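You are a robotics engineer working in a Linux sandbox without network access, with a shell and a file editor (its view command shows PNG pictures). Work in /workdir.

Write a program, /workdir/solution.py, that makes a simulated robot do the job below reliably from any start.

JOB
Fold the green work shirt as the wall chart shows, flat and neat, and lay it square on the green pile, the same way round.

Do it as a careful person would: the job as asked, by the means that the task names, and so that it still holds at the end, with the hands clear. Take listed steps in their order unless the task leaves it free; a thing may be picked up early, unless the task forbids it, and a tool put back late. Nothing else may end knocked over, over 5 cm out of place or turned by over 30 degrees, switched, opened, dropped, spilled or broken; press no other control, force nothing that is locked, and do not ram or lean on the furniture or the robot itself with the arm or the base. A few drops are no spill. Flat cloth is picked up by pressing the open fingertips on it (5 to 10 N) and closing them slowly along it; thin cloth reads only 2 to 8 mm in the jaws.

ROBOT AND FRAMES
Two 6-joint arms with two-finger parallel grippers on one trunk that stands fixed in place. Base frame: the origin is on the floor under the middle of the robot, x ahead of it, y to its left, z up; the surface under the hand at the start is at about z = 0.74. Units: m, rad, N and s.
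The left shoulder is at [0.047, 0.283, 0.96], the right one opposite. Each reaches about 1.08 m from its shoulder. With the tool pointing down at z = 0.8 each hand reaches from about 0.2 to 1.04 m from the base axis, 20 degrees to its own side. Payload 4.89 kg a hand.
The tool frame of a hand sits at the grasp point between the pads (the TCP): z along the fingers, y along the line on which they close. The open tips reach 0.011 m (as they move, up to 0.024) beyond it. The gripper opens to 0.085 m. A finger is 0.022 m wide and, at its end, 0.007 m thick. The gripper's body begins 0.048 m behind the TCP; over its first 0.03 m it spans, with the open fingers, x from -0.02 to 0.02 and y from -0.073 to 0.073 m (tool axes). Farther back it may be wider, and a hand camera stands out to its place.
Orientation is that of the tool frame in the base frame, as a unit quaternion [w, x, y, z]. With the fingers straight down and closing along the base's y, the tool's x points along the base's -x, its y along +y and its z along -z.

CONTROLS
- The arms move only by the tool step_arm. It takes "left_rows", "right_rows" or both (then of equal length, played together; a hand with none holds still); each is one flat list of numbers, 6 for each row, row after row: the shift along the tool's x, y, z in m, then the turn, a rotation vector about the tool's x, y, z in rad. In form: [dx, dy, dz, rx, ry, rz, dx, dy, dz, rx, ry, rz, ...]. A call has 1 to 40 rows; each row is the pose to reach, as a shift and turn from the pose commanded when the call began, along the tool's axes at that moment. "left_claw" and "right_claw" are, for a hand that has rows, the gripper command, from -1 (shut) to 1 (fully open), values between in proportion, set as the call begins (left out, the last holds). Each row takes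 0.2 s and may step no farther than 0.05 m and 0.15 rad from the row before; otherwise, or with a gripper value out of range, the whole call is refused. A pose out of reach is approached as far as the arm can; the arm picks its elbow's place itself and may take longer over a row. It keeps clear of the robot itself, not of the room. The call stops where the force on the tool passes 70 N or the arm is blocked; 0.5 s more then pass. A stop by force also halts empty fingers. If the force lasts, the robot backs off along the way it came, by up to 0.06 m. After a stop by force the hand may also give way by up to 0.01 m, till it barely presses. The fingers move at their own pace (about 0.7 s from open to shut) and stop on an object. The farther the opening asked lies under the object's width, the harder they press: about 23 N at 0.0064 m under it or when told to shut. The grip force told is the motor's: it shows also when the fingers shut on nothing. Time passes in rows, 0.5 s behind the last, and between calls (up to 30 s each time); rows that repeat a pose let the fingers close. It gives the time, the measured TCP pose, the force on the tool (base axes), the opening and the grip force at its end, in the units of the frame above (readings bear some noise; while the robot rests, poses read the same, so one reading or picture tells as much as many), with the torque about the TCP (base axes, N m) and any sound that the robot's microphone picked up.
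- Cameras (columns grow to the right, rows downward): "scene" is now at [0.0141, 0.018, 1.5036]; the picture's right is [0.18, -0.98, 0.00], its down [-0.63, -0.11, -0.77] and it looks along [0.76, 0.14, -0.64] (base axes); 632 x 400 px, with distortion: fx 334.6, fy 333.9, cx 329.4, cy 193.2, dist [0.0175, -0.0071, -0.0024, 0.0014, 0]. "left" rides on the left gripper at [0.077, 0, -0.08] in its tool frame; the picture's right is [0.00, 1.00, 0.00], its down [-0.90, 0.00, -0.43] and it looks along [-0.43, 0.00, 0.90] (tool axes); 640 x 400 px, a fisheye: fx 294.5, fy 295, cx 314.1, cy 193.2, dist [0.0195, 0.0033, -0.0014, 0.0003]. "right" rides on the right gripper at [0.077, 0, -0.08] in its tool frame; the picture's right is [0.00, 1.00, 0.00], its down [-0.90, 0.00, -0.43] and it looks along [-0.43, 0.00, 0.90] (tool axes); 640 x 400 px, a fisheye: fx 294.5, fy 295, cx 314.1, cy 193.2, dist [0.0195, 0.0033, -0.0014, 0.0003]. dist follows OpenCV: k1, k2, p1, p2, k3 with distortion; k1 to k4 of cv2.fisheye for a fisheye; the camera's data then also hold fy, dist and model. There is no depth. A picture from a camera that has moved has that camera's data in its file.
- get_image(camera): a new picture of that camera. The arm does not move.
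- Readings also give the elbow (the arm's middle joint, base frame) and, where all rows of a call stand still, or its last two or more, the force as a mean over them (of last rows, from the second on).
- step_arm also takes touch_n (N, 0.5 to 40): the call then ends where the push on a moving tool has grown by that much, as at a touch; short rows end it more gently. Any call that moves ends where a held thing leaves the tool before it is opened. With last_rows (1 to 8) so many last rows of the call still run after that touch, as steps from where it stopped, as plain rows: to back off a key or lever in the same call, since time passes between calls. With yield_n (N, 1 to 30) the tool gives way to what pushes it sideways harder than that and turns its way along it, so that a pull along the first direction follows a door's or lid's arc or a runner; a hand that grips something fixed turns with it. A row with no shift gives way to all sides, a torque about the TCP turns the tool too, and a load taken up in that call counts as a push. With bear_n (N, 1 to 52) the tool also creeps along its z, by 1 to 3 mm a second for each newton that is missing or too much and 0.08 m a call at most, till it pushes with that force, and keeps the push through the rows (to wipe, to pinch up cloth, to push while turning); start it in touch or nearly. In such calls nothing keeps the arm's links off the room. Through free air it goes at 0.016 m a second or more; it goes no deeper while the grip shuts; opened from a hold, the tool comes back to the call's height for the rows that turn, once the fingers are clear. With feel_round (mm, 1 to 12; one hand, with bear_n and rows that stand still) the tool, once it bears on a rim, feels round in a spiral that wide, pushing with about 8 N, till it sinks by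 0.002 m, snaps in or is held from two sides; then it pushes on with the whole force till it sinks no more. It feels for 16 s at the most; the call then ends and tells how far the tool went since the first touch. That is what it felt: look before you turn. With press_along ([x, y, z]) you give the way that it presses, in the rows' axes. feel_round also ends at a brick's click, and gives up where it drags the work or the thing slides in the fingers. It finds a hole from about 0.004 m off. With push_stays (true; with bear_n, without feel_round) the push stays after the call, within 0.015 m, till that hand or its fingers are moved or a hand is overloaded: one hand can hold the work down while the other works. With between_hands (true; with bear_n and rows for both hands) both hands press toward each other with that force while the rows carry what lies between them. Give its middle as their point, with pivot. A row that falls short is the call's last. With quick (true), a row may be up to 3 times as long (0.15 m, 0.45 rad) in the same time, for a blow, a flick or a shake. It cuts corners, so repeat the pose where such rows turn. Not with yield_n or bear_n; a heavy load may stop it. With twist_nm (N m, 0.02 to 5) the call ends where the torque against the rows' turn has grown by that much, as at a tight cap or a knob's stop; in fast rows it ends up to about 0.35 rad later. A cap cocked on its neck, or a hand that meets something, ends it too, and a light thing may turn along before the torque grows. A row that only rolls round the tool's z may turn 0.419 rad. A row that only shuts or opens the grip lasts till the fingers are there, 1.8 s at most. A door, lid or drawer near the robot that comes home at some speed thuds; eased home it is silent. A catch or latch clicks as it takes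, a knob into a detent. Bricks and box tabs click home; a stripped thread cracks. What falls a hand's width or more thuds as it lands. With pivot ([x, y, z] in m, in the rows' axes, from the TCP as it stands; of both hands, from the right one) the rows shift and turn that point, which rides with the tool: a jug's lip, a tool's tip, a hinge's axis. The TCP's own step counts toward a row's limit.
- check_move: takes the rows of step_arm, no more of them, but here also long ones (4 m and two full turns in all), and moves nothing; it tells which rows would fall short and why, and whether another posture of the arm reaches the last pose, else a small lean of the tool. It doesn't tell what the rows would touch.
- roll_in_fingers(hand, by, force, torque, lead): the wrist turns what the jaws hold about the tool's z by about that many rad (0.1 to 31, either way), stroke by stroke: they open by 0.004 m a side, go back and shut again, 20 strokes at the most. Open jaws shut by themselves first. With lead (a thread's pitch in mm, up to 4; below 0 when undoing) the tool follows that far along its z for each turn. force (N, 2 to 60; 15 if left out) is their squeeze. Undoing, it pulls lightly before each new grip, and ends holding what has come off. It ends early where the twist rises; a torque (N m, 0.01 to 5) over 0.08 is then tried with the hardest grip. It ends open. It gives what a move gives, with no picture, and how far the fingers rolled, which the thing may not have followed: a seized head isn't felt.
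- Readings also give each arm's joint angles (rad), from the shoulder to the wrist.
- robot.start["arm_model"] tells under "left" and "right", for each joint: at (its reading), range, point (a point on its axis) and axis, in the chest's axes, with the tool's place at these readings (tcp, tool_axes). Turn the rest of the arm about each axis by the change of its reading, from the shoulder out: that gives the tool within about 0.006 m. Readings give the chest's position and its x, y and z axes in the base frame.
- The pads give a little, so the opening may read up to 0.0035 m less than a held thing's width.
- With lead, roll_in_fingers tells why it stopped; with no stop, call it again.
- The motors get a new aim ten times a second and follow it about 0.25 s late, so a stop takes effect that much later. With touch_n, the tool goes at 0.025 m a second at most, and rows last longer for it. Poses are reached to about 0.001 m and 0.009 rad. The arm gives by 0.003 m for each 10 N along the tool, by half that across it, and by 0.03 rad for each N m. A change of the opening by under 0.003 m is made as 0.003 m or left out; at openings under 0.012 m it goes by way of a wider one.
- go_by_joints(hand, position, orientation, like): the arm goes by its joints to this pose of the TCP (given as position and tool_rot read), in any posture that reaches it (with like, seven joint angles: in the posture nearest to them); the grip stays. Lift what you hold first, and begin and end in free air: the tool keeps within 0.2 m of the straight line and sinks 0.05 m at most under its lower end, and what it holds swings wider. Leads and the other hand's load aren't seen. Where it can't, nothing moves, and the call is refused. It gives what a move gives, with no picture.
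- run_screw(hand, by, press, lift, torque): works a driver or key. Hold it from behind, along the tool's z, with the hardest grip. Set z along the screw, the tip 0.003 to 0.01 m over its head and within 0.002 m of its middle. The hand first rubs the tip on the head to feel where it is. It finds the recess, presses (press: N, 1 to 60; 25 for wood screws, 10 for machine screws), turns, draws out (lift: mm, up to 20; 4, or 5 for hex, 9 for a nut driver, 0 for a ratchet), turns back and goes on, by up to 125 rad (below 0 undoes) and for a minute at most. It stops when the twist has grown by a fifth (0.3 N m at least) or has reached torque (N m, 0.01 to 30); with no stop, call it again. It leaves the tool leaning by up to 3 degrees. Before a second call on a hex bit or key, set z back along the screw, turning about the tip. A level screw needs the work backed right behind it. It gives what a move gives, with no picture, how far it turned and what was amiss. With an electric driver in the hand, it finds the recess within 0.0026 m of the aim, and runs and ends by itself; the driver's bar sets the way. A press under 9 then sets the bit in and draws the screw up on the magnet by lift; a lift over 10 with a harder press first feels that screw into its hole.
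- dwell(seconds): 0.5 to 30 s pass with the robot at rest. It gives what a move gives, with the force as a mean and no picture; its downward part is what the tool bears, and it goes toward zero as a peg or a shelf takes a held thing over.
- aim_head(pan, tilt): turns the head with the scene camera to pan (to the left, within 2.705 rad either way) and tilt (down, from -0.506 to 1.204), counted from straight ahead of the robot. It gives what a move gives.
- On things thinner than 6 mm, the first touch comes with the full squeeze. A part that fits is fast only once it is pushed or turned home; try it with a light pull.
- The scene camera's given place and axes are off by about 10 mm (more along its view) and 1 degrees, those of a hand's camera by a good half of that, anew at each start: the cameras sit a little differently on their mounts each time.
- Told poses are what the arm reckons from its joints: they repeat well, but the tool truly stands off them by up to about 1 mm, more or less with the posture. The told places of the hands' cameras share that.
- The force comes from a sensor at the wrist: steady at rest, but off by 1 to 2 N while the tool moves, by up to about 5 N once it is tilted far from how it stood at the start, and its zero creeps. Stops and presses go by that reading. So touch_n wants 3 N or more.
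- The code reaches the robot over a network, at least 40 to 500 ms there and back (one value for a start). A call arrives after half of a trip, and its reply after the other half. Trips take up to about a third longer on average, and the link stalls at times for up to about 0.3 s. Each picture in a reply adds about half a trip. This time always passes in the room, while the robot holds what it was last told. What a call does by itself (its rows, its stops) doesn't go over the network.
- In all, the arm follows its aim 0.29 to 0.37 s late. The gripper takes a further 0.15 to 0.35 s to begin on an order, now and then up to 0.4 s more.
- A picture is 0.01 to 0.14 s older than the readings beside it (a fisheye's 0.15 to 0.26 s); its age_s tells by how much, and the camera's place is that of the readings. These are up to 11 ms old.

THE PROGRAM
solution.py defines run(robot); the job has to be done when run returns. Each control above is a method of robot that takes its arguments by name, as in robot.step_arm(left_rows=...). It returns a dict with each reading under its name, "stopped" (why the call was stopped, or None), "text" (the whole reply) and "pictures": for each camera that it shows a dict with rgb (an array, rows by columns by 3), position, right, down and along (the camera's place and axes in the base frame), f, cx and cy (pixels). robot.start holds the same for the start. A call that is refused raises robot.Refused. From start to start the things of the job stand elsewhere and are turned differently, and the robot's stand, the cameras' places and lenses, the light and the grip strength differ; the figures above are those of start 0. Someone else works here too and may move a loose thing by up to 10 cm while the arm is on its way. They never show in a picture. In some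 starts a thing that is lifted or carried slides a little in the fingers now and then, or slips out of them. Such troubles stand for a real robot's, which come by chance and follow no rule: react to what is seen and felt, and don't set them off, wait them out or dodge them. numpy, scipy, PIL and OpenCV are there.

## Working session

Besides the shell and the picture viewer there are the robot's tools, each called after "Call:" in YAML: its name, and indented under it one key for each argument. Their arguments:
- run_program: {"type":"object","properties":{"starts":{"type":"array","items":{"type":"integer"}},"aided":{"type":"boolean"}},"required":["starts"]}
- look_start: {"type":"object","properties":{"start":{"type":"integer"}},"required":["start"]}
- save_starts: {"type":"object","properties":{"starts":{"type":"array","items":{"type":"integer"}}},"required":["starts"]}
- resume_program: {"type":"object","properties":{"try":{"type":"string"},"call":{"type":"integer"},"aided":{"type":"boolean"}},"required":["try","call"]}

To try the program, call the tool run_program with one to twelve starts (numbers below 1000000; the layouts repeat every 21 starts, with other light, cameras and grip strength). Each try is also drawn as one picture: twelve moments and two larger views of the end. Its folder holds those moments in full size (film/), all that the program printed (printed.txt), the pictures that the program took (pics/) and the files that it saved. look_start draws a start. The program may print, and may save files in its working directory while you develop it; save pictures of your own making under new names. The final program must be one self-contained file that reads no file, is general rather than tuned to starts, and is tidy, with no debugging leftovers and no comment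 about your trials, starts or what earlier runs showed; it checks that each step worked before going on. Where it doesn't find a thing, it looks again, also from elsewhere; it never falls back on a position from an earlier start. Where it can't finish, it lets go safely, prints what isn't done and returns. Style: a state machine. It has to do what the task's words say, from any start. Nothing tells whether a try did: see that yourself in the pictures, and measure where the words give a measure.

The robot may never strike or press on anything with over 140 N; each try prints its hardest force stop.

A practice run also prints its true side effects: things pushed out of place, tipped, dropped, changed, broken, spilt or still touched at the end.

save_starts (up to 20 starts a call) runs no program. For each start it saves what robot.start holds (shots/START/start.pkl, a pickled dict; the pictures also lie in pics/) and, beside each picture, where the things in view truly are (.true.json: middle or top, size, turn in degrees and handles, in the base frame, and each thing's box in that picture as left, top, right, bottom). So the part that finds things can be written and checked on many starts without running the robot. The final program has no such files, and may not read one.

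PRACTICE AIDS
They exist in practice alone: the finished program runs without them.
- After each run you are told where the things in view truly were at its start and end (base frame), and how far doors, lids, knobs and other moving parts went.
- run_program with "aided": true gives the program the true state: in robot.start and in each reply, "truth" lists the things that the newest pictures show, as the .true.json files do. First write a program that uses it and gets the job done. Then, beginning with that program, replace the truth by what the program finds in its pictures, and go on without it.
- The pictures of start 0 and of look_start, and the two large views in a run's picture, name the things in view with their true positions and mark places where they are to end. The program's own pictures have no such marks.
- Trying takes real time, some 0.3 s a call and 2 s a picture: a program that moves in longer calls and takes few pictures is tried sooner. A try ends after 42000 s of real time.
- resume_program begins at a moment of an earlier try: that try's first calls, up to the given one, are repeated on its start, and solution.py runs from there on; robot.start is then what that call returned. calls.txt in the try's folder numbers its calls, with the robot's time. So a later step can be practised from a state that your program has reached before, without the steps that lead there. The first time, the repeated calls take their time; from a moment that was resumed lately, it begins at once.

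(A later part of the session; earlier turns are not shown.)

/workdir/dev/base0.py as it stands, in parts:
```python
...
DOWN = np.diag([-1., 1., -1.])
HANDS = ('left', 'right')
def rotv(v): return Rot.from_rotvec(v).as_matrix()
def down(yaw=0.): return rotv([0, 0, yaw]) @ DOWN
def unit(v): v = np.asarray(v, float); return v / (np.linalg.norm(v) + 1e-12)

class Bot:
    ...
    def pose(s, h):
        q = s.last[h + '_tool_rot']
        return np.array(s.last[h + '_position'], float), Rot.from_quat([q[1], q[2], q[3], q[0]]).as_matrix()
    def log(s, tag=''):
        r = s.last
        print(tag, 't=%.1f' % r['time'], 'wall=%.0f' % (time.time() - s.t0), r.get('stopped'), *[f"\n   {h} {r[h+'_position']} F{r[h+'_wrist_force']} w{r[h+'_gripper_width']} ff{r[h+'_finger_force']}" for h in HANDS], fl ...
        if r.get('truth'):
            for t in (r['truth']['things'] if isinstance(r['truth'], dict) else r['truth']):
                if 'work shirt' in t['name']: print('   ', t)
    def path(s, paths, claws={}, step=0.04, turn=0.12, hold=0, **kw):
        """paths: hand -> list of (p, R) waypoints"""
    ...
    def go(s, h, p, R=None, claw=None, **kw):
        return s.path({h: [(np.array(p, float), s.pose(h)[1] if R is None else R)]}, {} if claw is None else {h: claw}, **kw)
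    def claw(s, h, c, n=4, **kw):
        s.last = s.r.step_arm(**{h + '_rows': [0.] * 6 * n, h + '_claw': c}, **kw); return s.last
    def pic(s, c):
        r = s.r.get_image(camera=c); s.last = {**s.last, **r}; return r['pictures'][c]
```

View /workdir/pics/a.png

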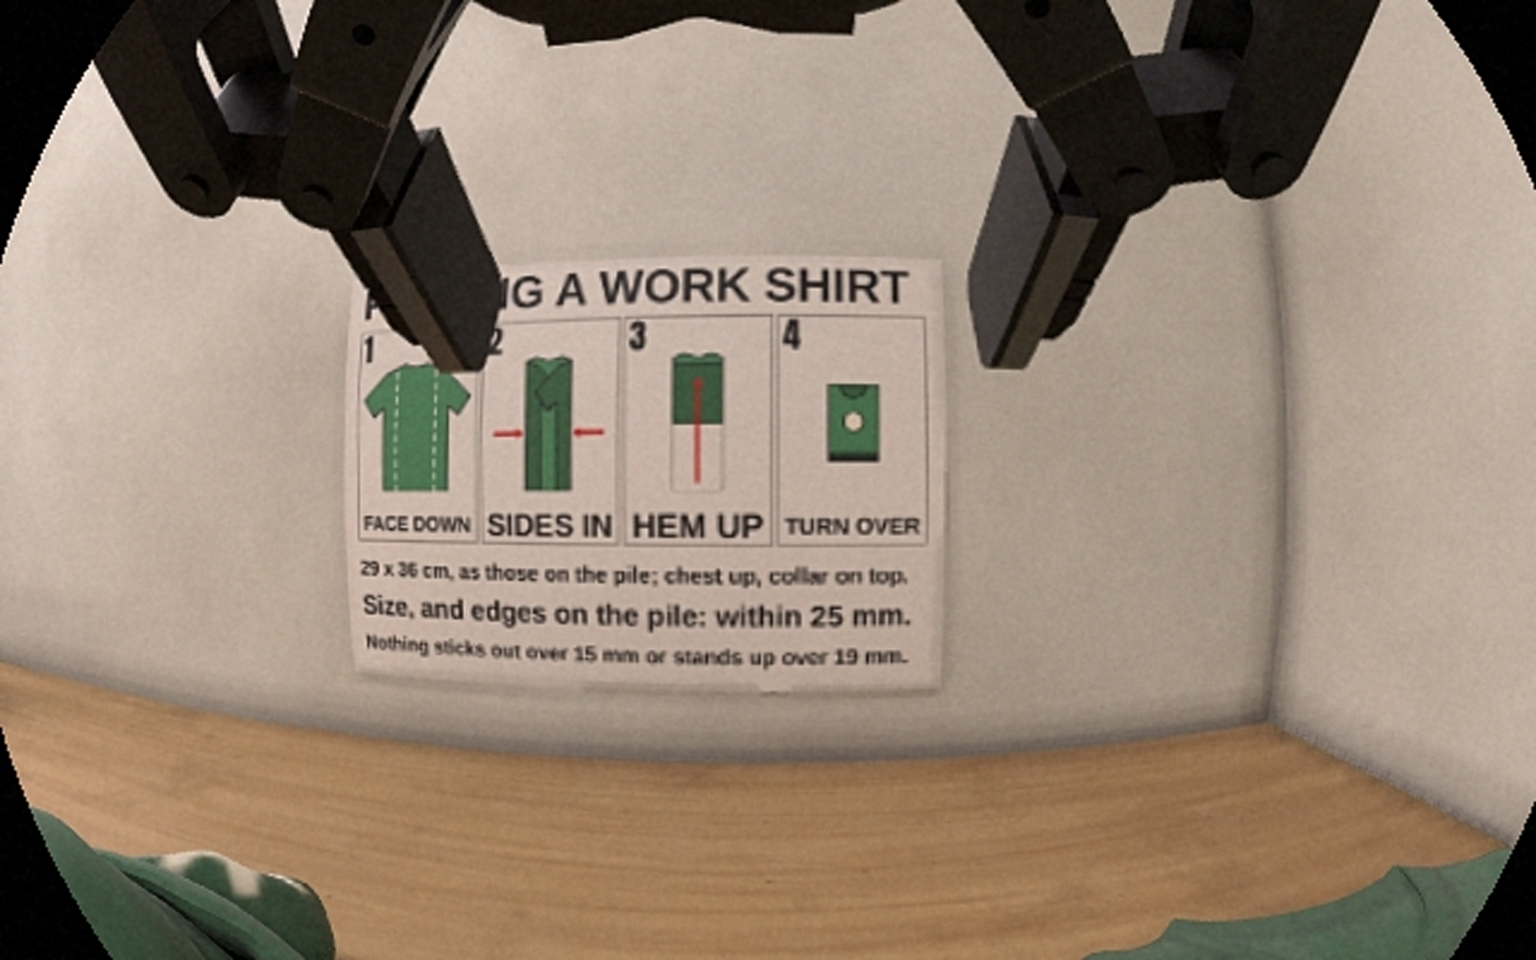

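View /workdir/pics/b.png

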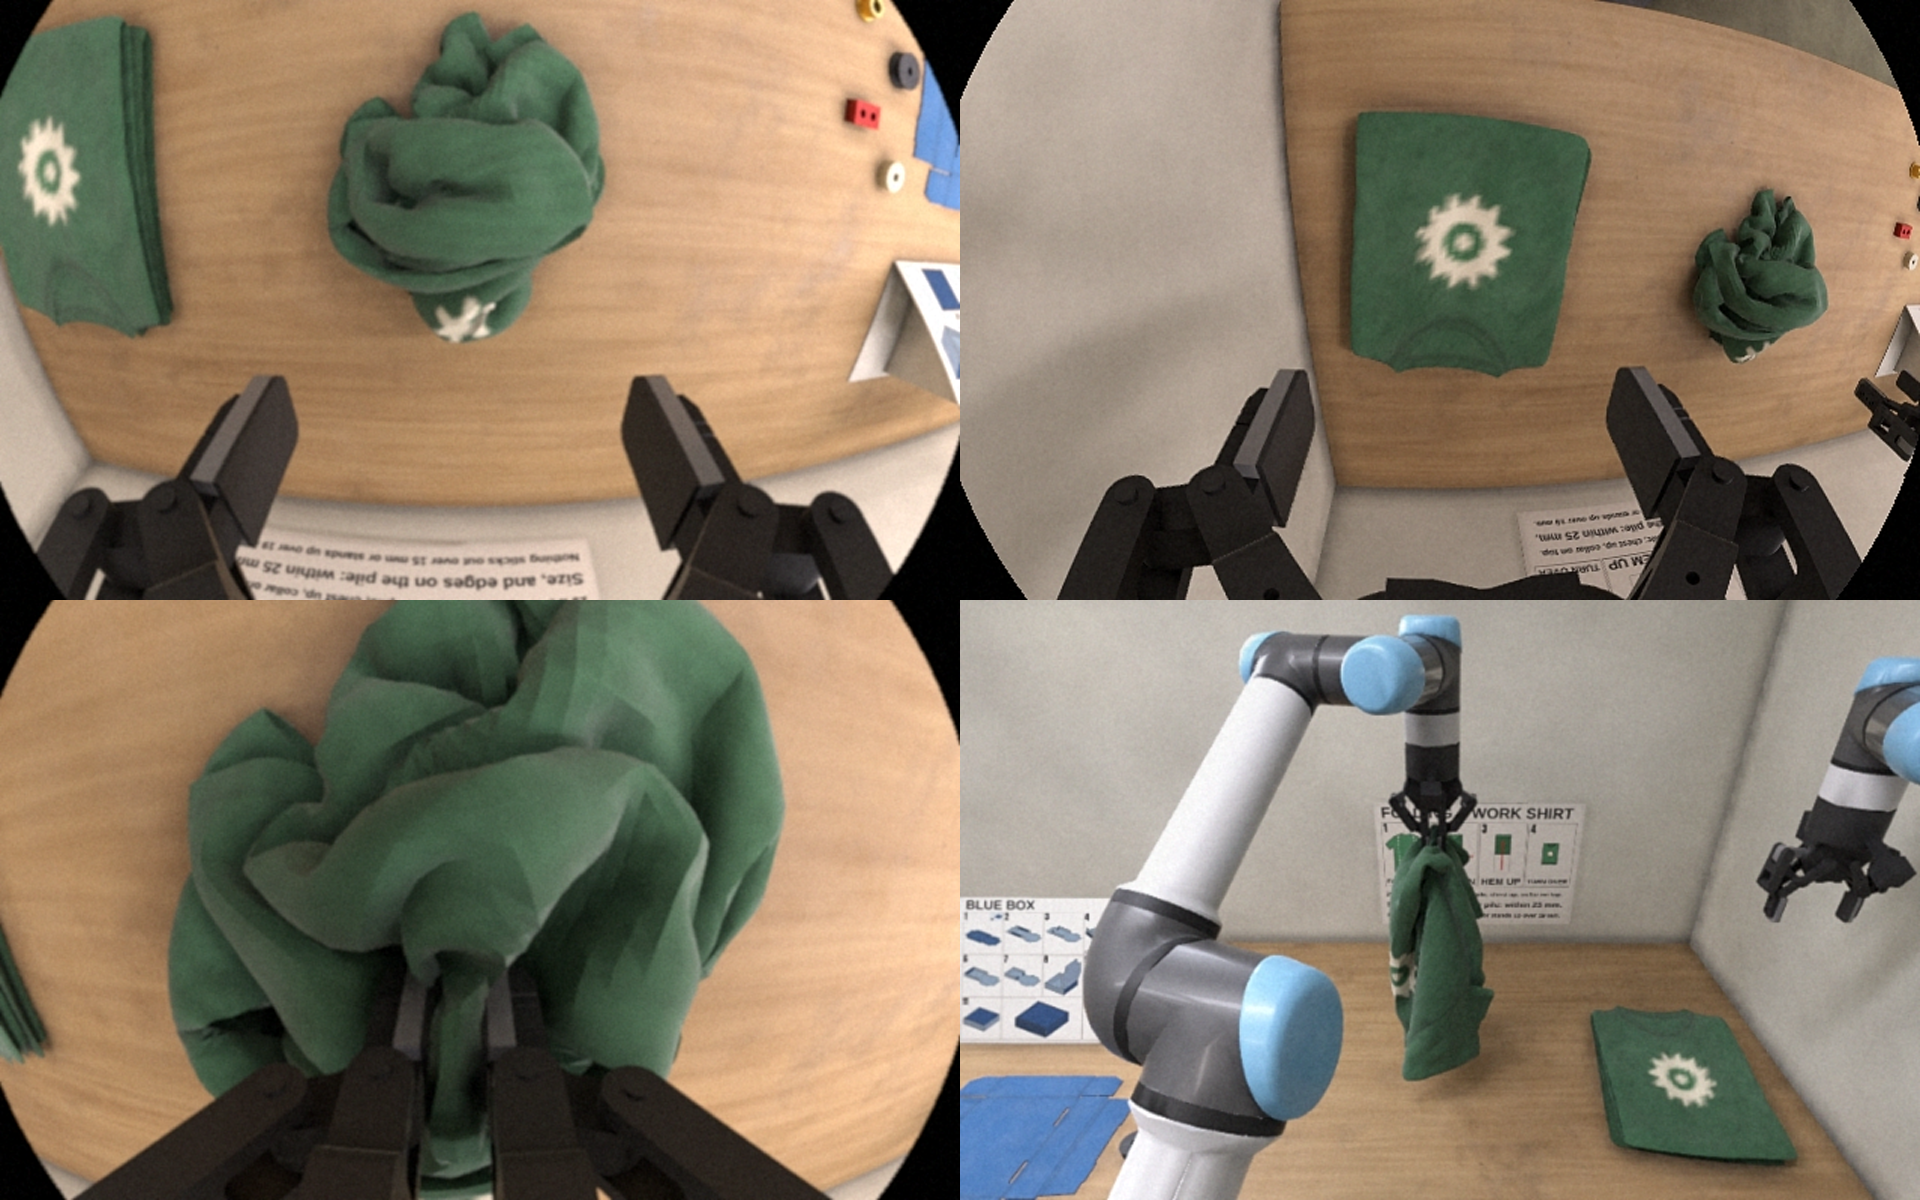

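View /workdir/pics/a.png

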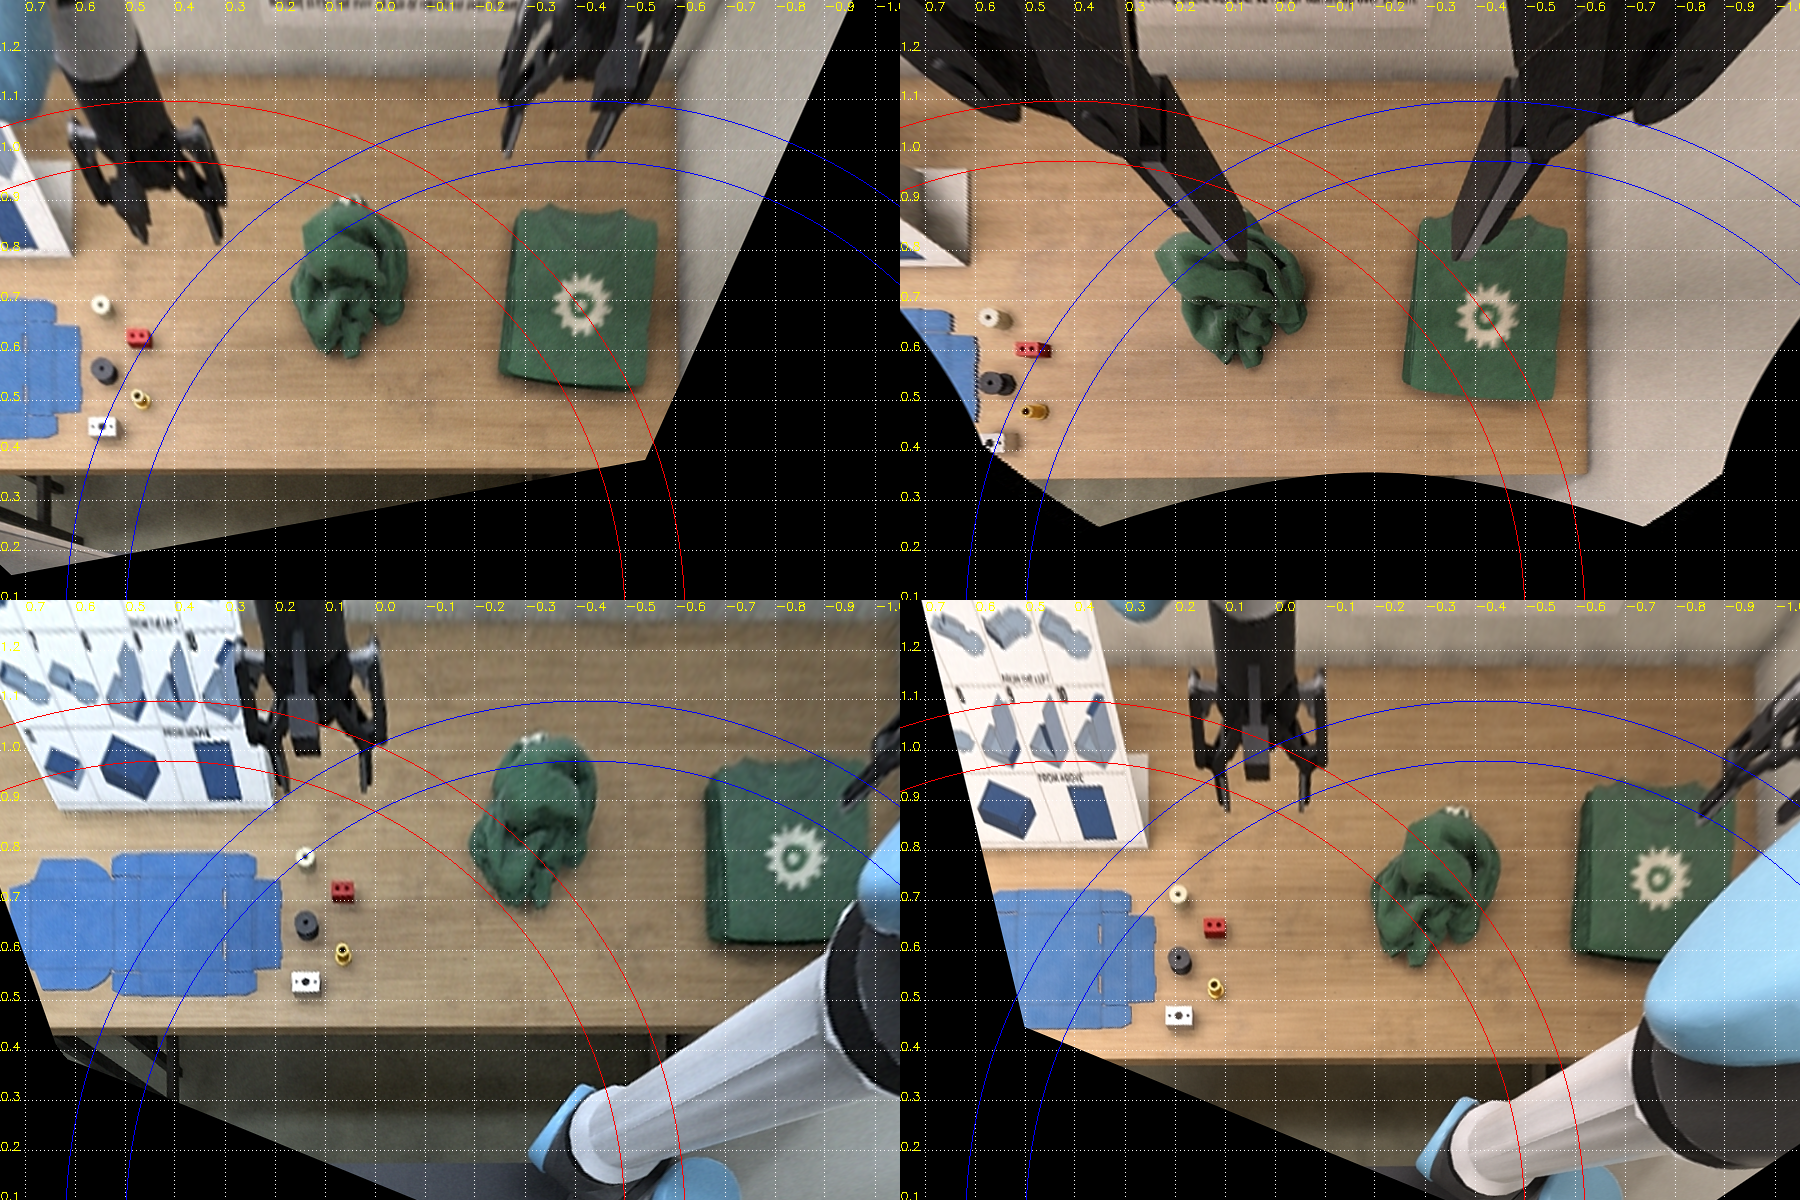

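```bash
cd /workdir/dev; cat > kin0.py <<'EOF'
SIDE = {'left': 1., 'right': -1.}
UPPER, FORE, WRIST, TOOL, OFFSET = 0.425, 0.392, 0.100, 0.242, 0.134
def base_of(h): return np.array([0.06, 0.42 * SIDE[h], 0.96])
def ik(h, p, R):
    """returns (q0,q1,q3,q4,q5,q6), stretch"""
    s = SIDE[h]; z = R[:, 2]
    w = np.asarray(p) - TOOL * z - base_of(h)
    rho = np.hypot(w[0], w[1])
    if rho < OFFSET + 1e-3: return None, 9.
    r = np.sqrt(rho ** 2 - OFFSET ** 2)
    az = np.arctan2(w[1], w[0]) + s * np.arctan2(OFFSET, r)
    er = np.array([np.cos(az), np.sin(az), 0]); el = np.array([-er[1], er[0], 0])
    th = np.arctan2(z @ er, -z[2])
    if th < -2.2: th += 2 * np.pi
    q5 = np.arccos(np.clip(-s * (z @ el), -1, 1))
    a, b = r - WRIST * np.cos(th), w[2] - WRIST * np.sin(th)
    d = np.hypot(a, b)
    q3 = np.arccos(np.clip((d * d - UPPER ** 2 - FORE ** 2) / (2 * UPPER * FORE), -1, 1))
    q1 = np.arctan2(a, b) - np.arctan2(FORE * np.sin(q3), UPPER + FORE * np.cos(q3))
    e5 = er * np.cos(th) + np.array([0, 0, np.sin(th)])
    x0 = -e5; y0 = np.cross(z, x0)
    q6 = -s * np.arctan2(R[:, 0] @ y0, R[:, 0] @ x0)
    return np.array([-s * az, q1, q3, th + q1 + q3, q5, q6]), d
def radial(h, p):
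    v = np.asarray(p, float)[:2] - base_of(h)[:2]; return np.arctan2(v[1], v[0])
def tilted(h, p, tilt, yaw):
    a = radial(h, p)
    return rotv(np.array([np.sin(a), -np.cos(a), 0]) * tilt) @ down(yaw)
def easy(h, p, yaw, least=0., lim=0.785):
    for t in np.arange(least, 2.1, 0.05):
        R = tilted(h, p, t, yaw)
        if ik(h, p, R)[1] < lim: return R
    return min((tilted(h, p, t, yaw) for t in np.arange(least, 2.1, 0.05)), key=lambda R: ik(h, p, R)[1])
EOF
cat > vis0.py <<'EOF'
def project(c, P):
    d = P - c['position']
    x, y, z = d @ c['right'], d @ c['down'], d @ c['along']
    k = c['dist']
    if c['model'] == 'fisheye':
        r = np.hypot(x, y) + 1e-12; th = np.arctan2(r, z); t2 = th*th
        s = th * (1 + t2*(k[0] + t2*(k[1] + t2*(k[2] + t2*k[3])))) / r
        u, v = x*s, y*s; ok = th < 1.15
    else:
        ok = z > 1e-3; z = np.maximum(z, 1e-3); x = x/z; y = y/z; r2 = x*x + y*y
        ok &= r2 < 2.2
        s = 1 + r2*(k[0] + r2*(k[1] + r2*k[4]))
        u = x*s + 2*k[2]*x*y + k[3]*(r2 + 2*x*x); v = y*s + k[2]*(r2 + 2*y*y) + 2*k[3]*x*y
    return np.where(ok, u*c['f'] + c['cx'], -1), np.where(ok, v*c['fy'] + c['cy'], -1)
def green(rgb):
    f = cv2.GaussianBlur(rgb, (0, 0), 0.8).astype('f4') + 2
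    return (f[..., 1] > 1.15 * f[..., 0]) & (f[..., 1] > 1.05 * f[..., 2])
def green_points(c, x0, x1, y0, y1, z=0.745, res=0.003):
    X, Y = np.meshgrid(np.arange(x0, x1, res), np.arange(y0, y1, res), indexing='ij')
    u, v = project(c, np.dstack([X, Y, X*0 + z]))
    m = cv2.remap(green(c['rgb']).astype('u1'), u.astype('f4'), v.astype('f4'), cv2.INTER_NEAREST)
    m = cv2.morphologyEx(m, cv2.MORPH_OPEN, np.ones((3, 3), 'u1'))
    n, lab, st, _ = cv2.connectedComponentsWithStats(m)
    if n < 2: return np.zeros((0, 2))
    k = lab == 1 + np.argmax(st[1:, 4])
    return np.c_[X[k], Y[k]]
EOF
cat base0.py kin0.py > t.py; cat >> t.py <<'EOF'
from scipy.spatial.transform import Rotation as Rot
def q2R(q): return Rot.from_quat([q[1],q[2],q[3],q[0]]).as_matrix()
print(ik('left',[0.5057, 0.2424, 1.04],DOWN), [0.096, -0.042, 1.878, 1.836, 1.571, 0.096])
print(ik('right',[0.5267, -0.1915, 1.1123],DOWN),[0.194, 0.026, 1.621, 1.648, 1.571, 0.194])
print(ik('right',[0.7196, -0.1697, 0.9997],q2R([0.522, 0.0, 0.853, -0.001])),[0.248, 0.506, 1.977, 3.567, 1.792, 0.113])
print(ik('left',[0.6998, 0.0339, 1.2333],DOWN))
for p in ([.55,0,1.66],[.5,-.1,1.66],[.6,.2,1.66],[.6,-.3,1.66]):
    R=easy('left',p,0); print(p,ik('left',p,R),R[:,2])
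EOF
python3 t.py
python3 - <<'EOF'
import sys; sys.path.insert(0,'/workdir/dev')
from util import *
exec(open('/workdir/dev/vis0.py').read())
ims=[]
for s in range(0,21):
  for cam in ['scene','right']:
    c=load(f'/workdir/shots/{s}/pics/000_{cam}'); im=c['rgb'].copy(); im[green(im)]=(255,0,255); ims.append(cv2.resize(im,(316,200)))
save('a',np.vstack([np.hstack(ims[i*6:i*6+6]) for i in range(7)]))
EOF
```

```text
(array([ 0.09613185, -0.04151014,  1.87721518,  1.83570503,  1.57079633,
        0.09613185]), np.float64(0.4835085032668919)) [0.096, -0.042, 1.878, 1.836, 1.571, 0.096]
(array([0.19447928, 0.02648126, 1.62233038, 1.64881164, 1.57079633,
       0.19447928]), np.float64(0.5631389273134665)) [0.194, 0.026, 1.621, 1.648, 1.571, 0.194]
(array([0.24805733, 0.50596032, 1.97852896, 3.56990984, 1.79289535,
       0.1137539 ]), np.float64(0.44962827510808523)) [0.248, 0.506, 1.977, 3.567, 1.792, 0.113]
(array([0.36267314, 0.8892086 , 0.        , 0.8892086 , 1.57079633,
       0.36267314]), np.float64(0.8179017059868807))
[0.55, 0, 1.66] (array([0.38375322, 0.19923608, 0.58111805, 1.96184894, 1.26872736,
       0.58718245]), np.float64(0.7828116140366608)) [ 0.70765683 -0.606563   -0.36235775]
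[0.5, -0.1, 1.66] (array([0.56477864, 0.24484852, 0.61300728, 2.14553233, 1.27843855,
       0.78488445]), np.float64(0.7789868146328202)) [ 0.62240293 -0.7355671  -0.26749883]
[0.6, 0.2, 1.66] (array([0.0135627 , 0.09570895, 0.60764816, 1.77391142, 1.23975781,
       0.2110461 ]), np.float64(0.7796434328339695)) [ 0.82534033 -0.33624976 -0.45359612]
[0.6, -0.3, 1.66] (array([0.72513324, 0.9033963 , 0.        , 2.75889484, 1.37656509,
       0.98372074]), np.float64(0.8681414027444256)) [ 0.57676512 -0.76902016  0.27559025]
```

View /workdir/pics/a.png

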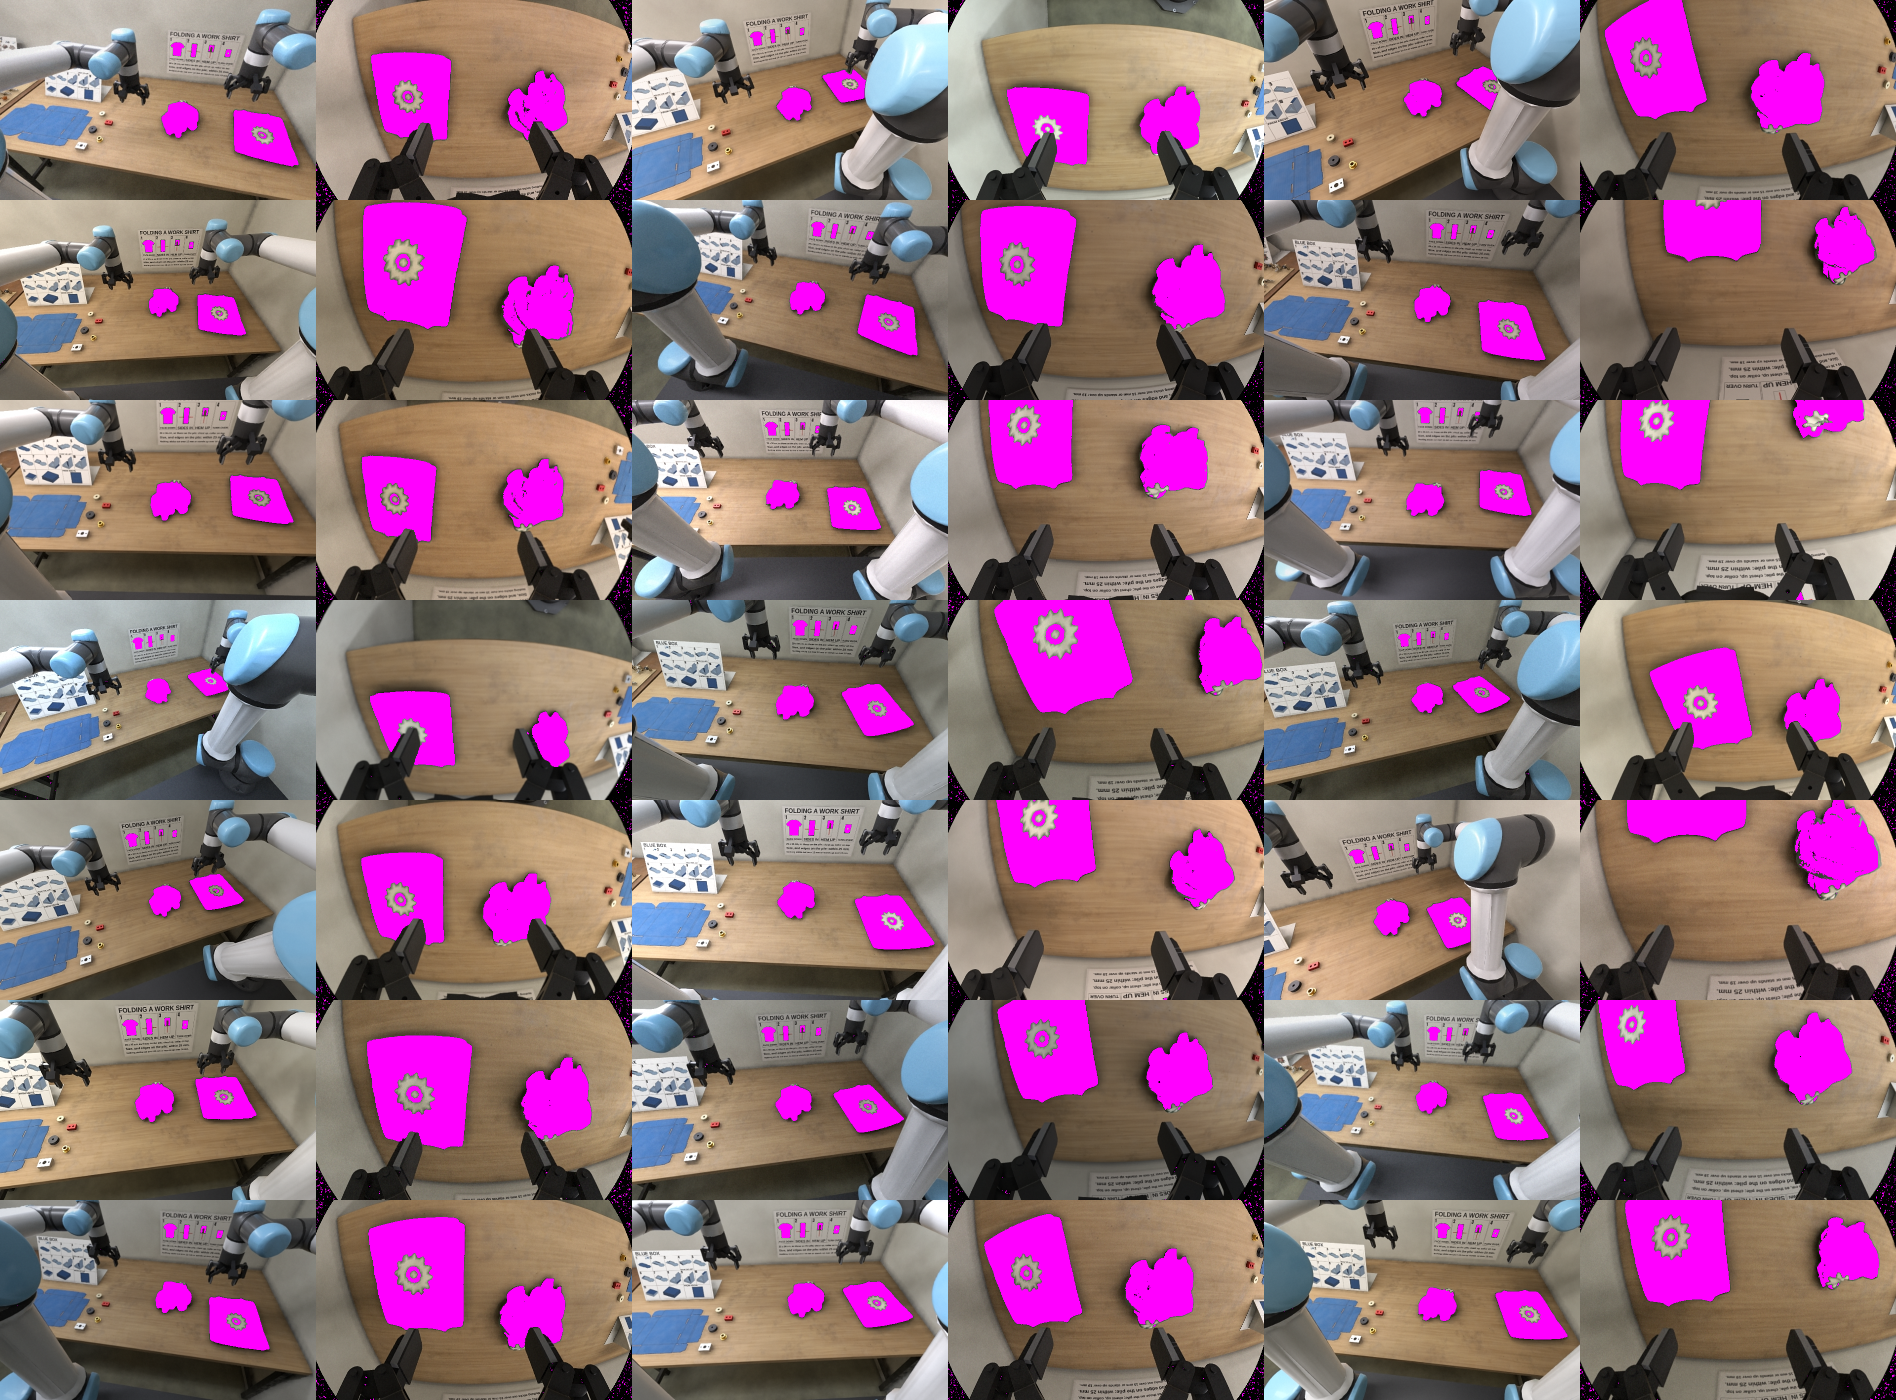

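```bash
cd /workdir/dev; cat > e2.py <<'EOF'
def shirt(b):
    for t in b.last.get('truth') or []:
        if 'work shirt' in t['name']: b.tr = t
    return b.tr
def near_yaw(y, ref):
    return (y - ref + np.pi / 2) % np.pi - np.pi / 2 + ref
def pinch(b, h, xy, yaw, op=0.05):
    R = easy(h, [xy[0], xy[1], 0.77], yaw, lim=0.8)
    b.path({h: [(np.array([xy[0], xy[1], 0.86]), R), (np.array([xy[0], xy[1], 0.772]), R)]}, {h: op}, step=0.05, turn=0.15); b.log('at')
    b.last = b.r.step_arm(**{h + '_rows': [0.] * 6 * 3}, bear_n=7); b.log('bear')
    b.last = b.r.step_arm(**{h + '_rows': [0.] * 6 * 1, h + '_claw': -1}, bear_n=7); b.log('shut')
def run(robot):
    b = Bot(robot); print('CLOCK', time.time())
    t = shirt(b); cx = t['centre'][0]
    var = 0 if abs(cx - 0.698) < .003 else 1 if abs(cx - 0.67) < .003 else 2
    print('variant', var)
    yc = 0.05; X = 0.58
    b.last = robot.aim_head(pan=0., tilt=0.55)
    wait = {h: (np.array([X - 0.03, yc + SIDE[h] * 0.33, 1.05]), DOWN) for h in HANDS}
    b.path({'right': [wait['right']]})
    h, o = 'left', 'right'
    c = np.array(t['centre'][:2])
    if var == 0:
        b.path({h: [(np.array([c[0], c[1], 0.95]), DOWN), (np.array([c[0], c[1], 0.855]), DOWN)]}, {h: 0.3}, step=0.05); b.claw(h, -1, 1); b.log('shut')
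    else:
        p = np.array(t['own_corners'][0][:2] if var == 1 else t['neck'][:2])
        d = unit(c - p); p = p + 0.015 * d
        b.go(h, [p[0], p[1], 1.0], DOWN)
        b.pic(h)
        pinch(b, h, p, near_yaw(np.arctan2(d[1], d[0]), 0))
        b.pic(h)
    for it in range(2 if var == 0 else 1):
        s = SIDE[h]
        p0 = b.pose(h)[0]
        top = np.array([X, yc - s * 0.13, 1.66]); mid = (p0 + top) / 2
        paths = {h: [(p0 + [0, 0, .1], b.pose(h)[1]), (mid, easy(h, mid, 0, 0.7)), (top, easy(h, top, 0))]}
        if it:
            q = b.pose(o)[0]
            paths[o] = [(q + [0, -s * .05, .03], b.pose(o)[1]), wait[o], wait[o]]
        b.path(paths, step=0.09, turn=0.25, quick=True, hold=3); b.log('lifted')
        b.pic('scene'); t = shirt(b); b.log('hang')
        low = min(q[2] for q in t['own_corners'] + t['corners'] + [t['neck']])
        L = b.pose(h)[0][2] - low; print('L', L)
        p1 = np.array([X, top[1], 0.74 + L + 0.01]); p2 = p1 + [0, s * 0.3, -0.27]
        b.path({h: [(p1, easy(h, p1, 0, 0.8)), (p2, easy(h, p2, 0, 0.8))]}, step=0.05, turn=0.15); b.log('laid')
        b.pic('scene')
        P = green_points(b.pic(o), X - .25, X + .25, yc - 0.27, yc + 0.27); b.log('seen')
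        k = P[:, 1] * s
        tip = P[k < k.min() + 0.006].mean(0)
        nb = P[np.linalg.norm(P - tip, axis=1) < 0.06].mean(0); d = unit(nb - tip)
        print('tip', tip, d)
        pinch(b, o, tip + 0.022 * d, near_yaw(np.arctan2(d[1], d[0]), s * 0.7))
        b.pic(o)
        if var == 0 and it == 0:
            p3 = np.array([X, yc + s * 0.12, 0.98])
            b.go(h, p3, DOWN, step=0.09, turn=0.25, quick=True)
            b.claw(h, 0.3, 1); b.log('let go')
            h, o = o, h
    w = (L - 0.06) / 2
    ends = {k: np.array([0.68, yc + SIDE[k] * w, 1.36]) for k in HANDS}
    b.path({k: [((b.pose(k)[0] * 0.7 + ends[k] * 0.3), b.pose(k)[1]), (ends[k], easy(k, ends[k], 0, 0.5))] for k in HANDS}, step=0.07, turn=0.2, quick=True, hold=3); b.log('spread')
    b.pic('scene'); b.log('spread')
    b.path({k: [(np.array([0.82, ends[k][1], 1.25]), easy(k, [0.82, ends[k][1], 1.25], 0, 0.5)), (np.array([0.36, ends[k][1], 0.84]), DOWN)] for k in HANDS}, step=0.05, turn=0.15); b.log('lay')
    b.last = robot.aim_head(pan=0., tilt=0.9)
    b.pic('scene'); b.log('lay'); print('CLOCK', time.time())
EOF
cat base0.py kin0.py vis0.py e2.py > ../solution.py
cat > fake0.py <<'EOF'
import sys,pickle,json,copy
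exec(open('/workdir/solution.py').read())
class Fake:
    Refused=Exception
    def __init__(s,n):
        s.start=pickle.load(open(f'/workdir/shots/{n}/start.pkl','rb'))
        s.start['truth']=json.load(open(f'/workdir/shots/{n}/pics/000_scene.true.json'))['things']
        s.st=copy.deepcopy(s.start)
        for t in s.st['truth']:
            if 'work' in t['name']: t['corners']=[[0,0,.85]]; t['own_corners']=[[0,0,.85]]; t['neck']=[0,0,.85]
    def step_arm(s,**k):
        for h in HANDS:
            if h+'_rows' in k:
                rows=np.reshape(k[h+'_rows'],(-1,6)); q=s.st[h+'_tool_rot']; R=Rot.from_quat([q[1],q[2],q[3],q[0]]).as_matrix(); p=np.array(s.st[h+'_position'])
                m=3 if k.get('quick') else 1
                pr=np.zeros(6)
                for r in rows:
                    assert np.linalg.norm(r[:3]-pr[:3])<=.05*m+1e-9, r
                    assert Rot.from_matrix(rotv(pr[3:]).T@rotv(r[3:])).magnitude()<=.15*m+1e-9
                    pr=r; P,RR=p+R@r[:3],R@rotv(r[3:]); qq,d=ik(h,P,RR)
                    if d>.8 or not .3<qq[4]<2.8 or abs(qq[5])>3: print('WARN',h,P.round(2),qq.round(2),d)
                s.st[h+'_position']=list(P.round(4)); x=Rot.from_matrix(RR).as_quat(); s.st[h+'_tool_rot']=[x[3],x[0],x[1],x[2]]
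        s.st['time']+=.2*len(rows)+.8
        return dict(s.st)
    def aim_head(s,**k): return dict(s.st)
    def dwell(s,**k): return dict(s.st)
    def get_image(s,camera): s.st['time']+=.5; return dict(s.st)
Bot.log=lambda s,t='':print(t,round(s.last['time'],1),np.round(s.last['left_position'],2),np.round(s.last['right_position'],2))
for n in map(int,sys.argv[1:]): run(Fake(n))
EOF
python3 fake0.py 3 15 13 | tail -80
```

```text
CLOCK 1798420443.9321966
variant 0
shut 4.6 [ 0.7  -0.04  0.86] [ 0.55 -0.28  1.05]
lifted 8.2 [ 0.58 -0.08  1.66] [ 0.55 -0.28  1.05]
hang 8.7 [ 0.58 -0.08  1.66] [ 0.55 -0.28  1.05]
L 0.8099999999999999
laid 11.9 [0.58 0.22 1.29] [ 0.55 -0.28  1.05]
seen 12.9 [0.58 0.22 1.29] [ 0.55 -0.28  1.05]
tip [ 0.70515789 -0.13418421] [-0.04809889  0.99884258]
at 16.3 [0.58 0.22 1.29] [ 0.7  -0.11  0.77]
bear 17.7 [0.58 0.22 1.29] [ 0.7  -0.11  0.77]
shut 18.7 [0.58 0.22 1.29] [ 0.7  -0.11  0.77]
let go 21.8 [0.58 0.17 0.98] [ 0.7  -0.11  0.77]
lifted 26.2 [0.55 0.38 1.05] [0.58 0.18 1.66]
hang 26.7 [0.55 0.38 1.05] [0.58 0.18 1.66]
L 0.8099999999999999
laid 30.3 [0.55 0.38 1.05] [ 0.58 -0.12  1.29]
seen 31.3 [0.55 0.38 1.05] [ 0.58 -0.12  1.29]
tip [0.71057143 0.07192857] [-0.0529391  -0.99859774]
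at 34.7 [0.71 0.05 0.77] [ 0.58 -0.12  1.29]
bear 36.1 [0.71 0.05 0.77] [ 0.58 -0.12  1.29]
shut 37.1 [0.71 0.05 0.77] [ 0.58 -0.12  1.29]
spread 41.4 [0.68 0.42 1.36] [ 0.68 -0.32  1.36]
spread 41.9 [0.68 0.42 1.36] [ 0.68 -0.32  1.36]
lay 46.1 [0.36 0.42 0.84] [ 0.36 -0.32  0.84]
lay 46.6 [0.36 0.42 0.84] [ 0.36 -0.32  0.84]
CLOCK 1798420444.053474
CLOCK 1798420444.0629156
variant 1
at 5.5 [ 0.55 -0.    0.77] [ 0.55 -0.28  1.05]
bear 6.9 [ 0.55 -0.    0.77] [ 0.55 -0.28  1.05]
shut 7.9 [ 0.55 -0.    0.77] [ 0.55 -0.28  1.05]
lifted 12.0 [ 0.58 -0.08  1.66] [ 0.55 -0.28  1.05]
hang 12.5 [ 0.58 -0.08  1.66] [ 0.55 -0.28  1.05]
L 0.8099999999999999
laid 15.7 [0.58 0.22 1.29] [ 0.55 -0.28  1.05]
seen 16.7 [0.58 0.22 1.29] [ 0.55 -0.28  1.05]
tip [ 0.666625 -0.14    ] [-0.03655744  0.99933155]
at 20.1 [0.58 0.22 1.29] [ 0.67 -0.12  0.77]
bear 21.5 [0.58 0.22 1.29] [ 0.67 -0.12  0.77]
shut 22.5 [0.58 0.22 1.29] [ 0.67 -0.12  0.77]
spread 26.8 [0.68 0.42 1.36] [ 0.68 -0.32  1.36]
spread 27.3 [0.68 0.42 1.36] [ 0.68 -0.32  1.36]
lay 31.5 [0.36 0.42 0.84] [ 0.36 -0.32  0.84]
lay 32.0 [0.36 0.42 0.84] [ 0.36 -0.32  0.84]
CLOCK 1798420444.1166763
CLOCK 1798420444.123897
variant 2
at 6.1 [0.8  0.08 0.77] [ 0.55 -0.28  1.05]
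bear 7.5 [0.8  0.08 0.77] [ 0.55 -0.28  1.05]
shut 8.5 [0.8  0.08 0.77] [ 0.55 -0.28  1.05]
lifted 13.0 [ 0.58 -0.08  1.66] [ 0.55 -0.28  1.05]
hang 13.5 [ 0.58 -0.08  1.66] [ 0.55 -0.28  1.05]
L 0.8099999999999999
laid 16.7 [0.58 0.22 1.29] [ 0.55 -0.28  1.05]
seen 17.7 [0.58 0.22 1.29] [ 0.55 -0.28  1.05]
tip [ 0.6555   -0.080125] [0.12664548 0.99194804]
at 20.9 [0.58 0.22 1.29] [ 0.66 -0.06  0.77]
bear 22.3 [0.58 0.22 1.29] [ 0.66 -0.06  0.77]
shut 23.3 [0.58 0.22 1.29] [ 0.66 -0.06  0.77]
spread 27.4 [0.68 0.42 1.36] [ 0.68 -0.32  1.36]
spread 27.9 [0.68 0.42 1.36] [ 0.68 -0.32  1.36]
lay 32.1 [0.36 0.42 0.84] [ 0.36 -0.32  0.84]
lay 32.6 [0.36 0.42 0.84] [ 0.36 -0.32  0.84]
CLOCK 1798420444.1757905
```

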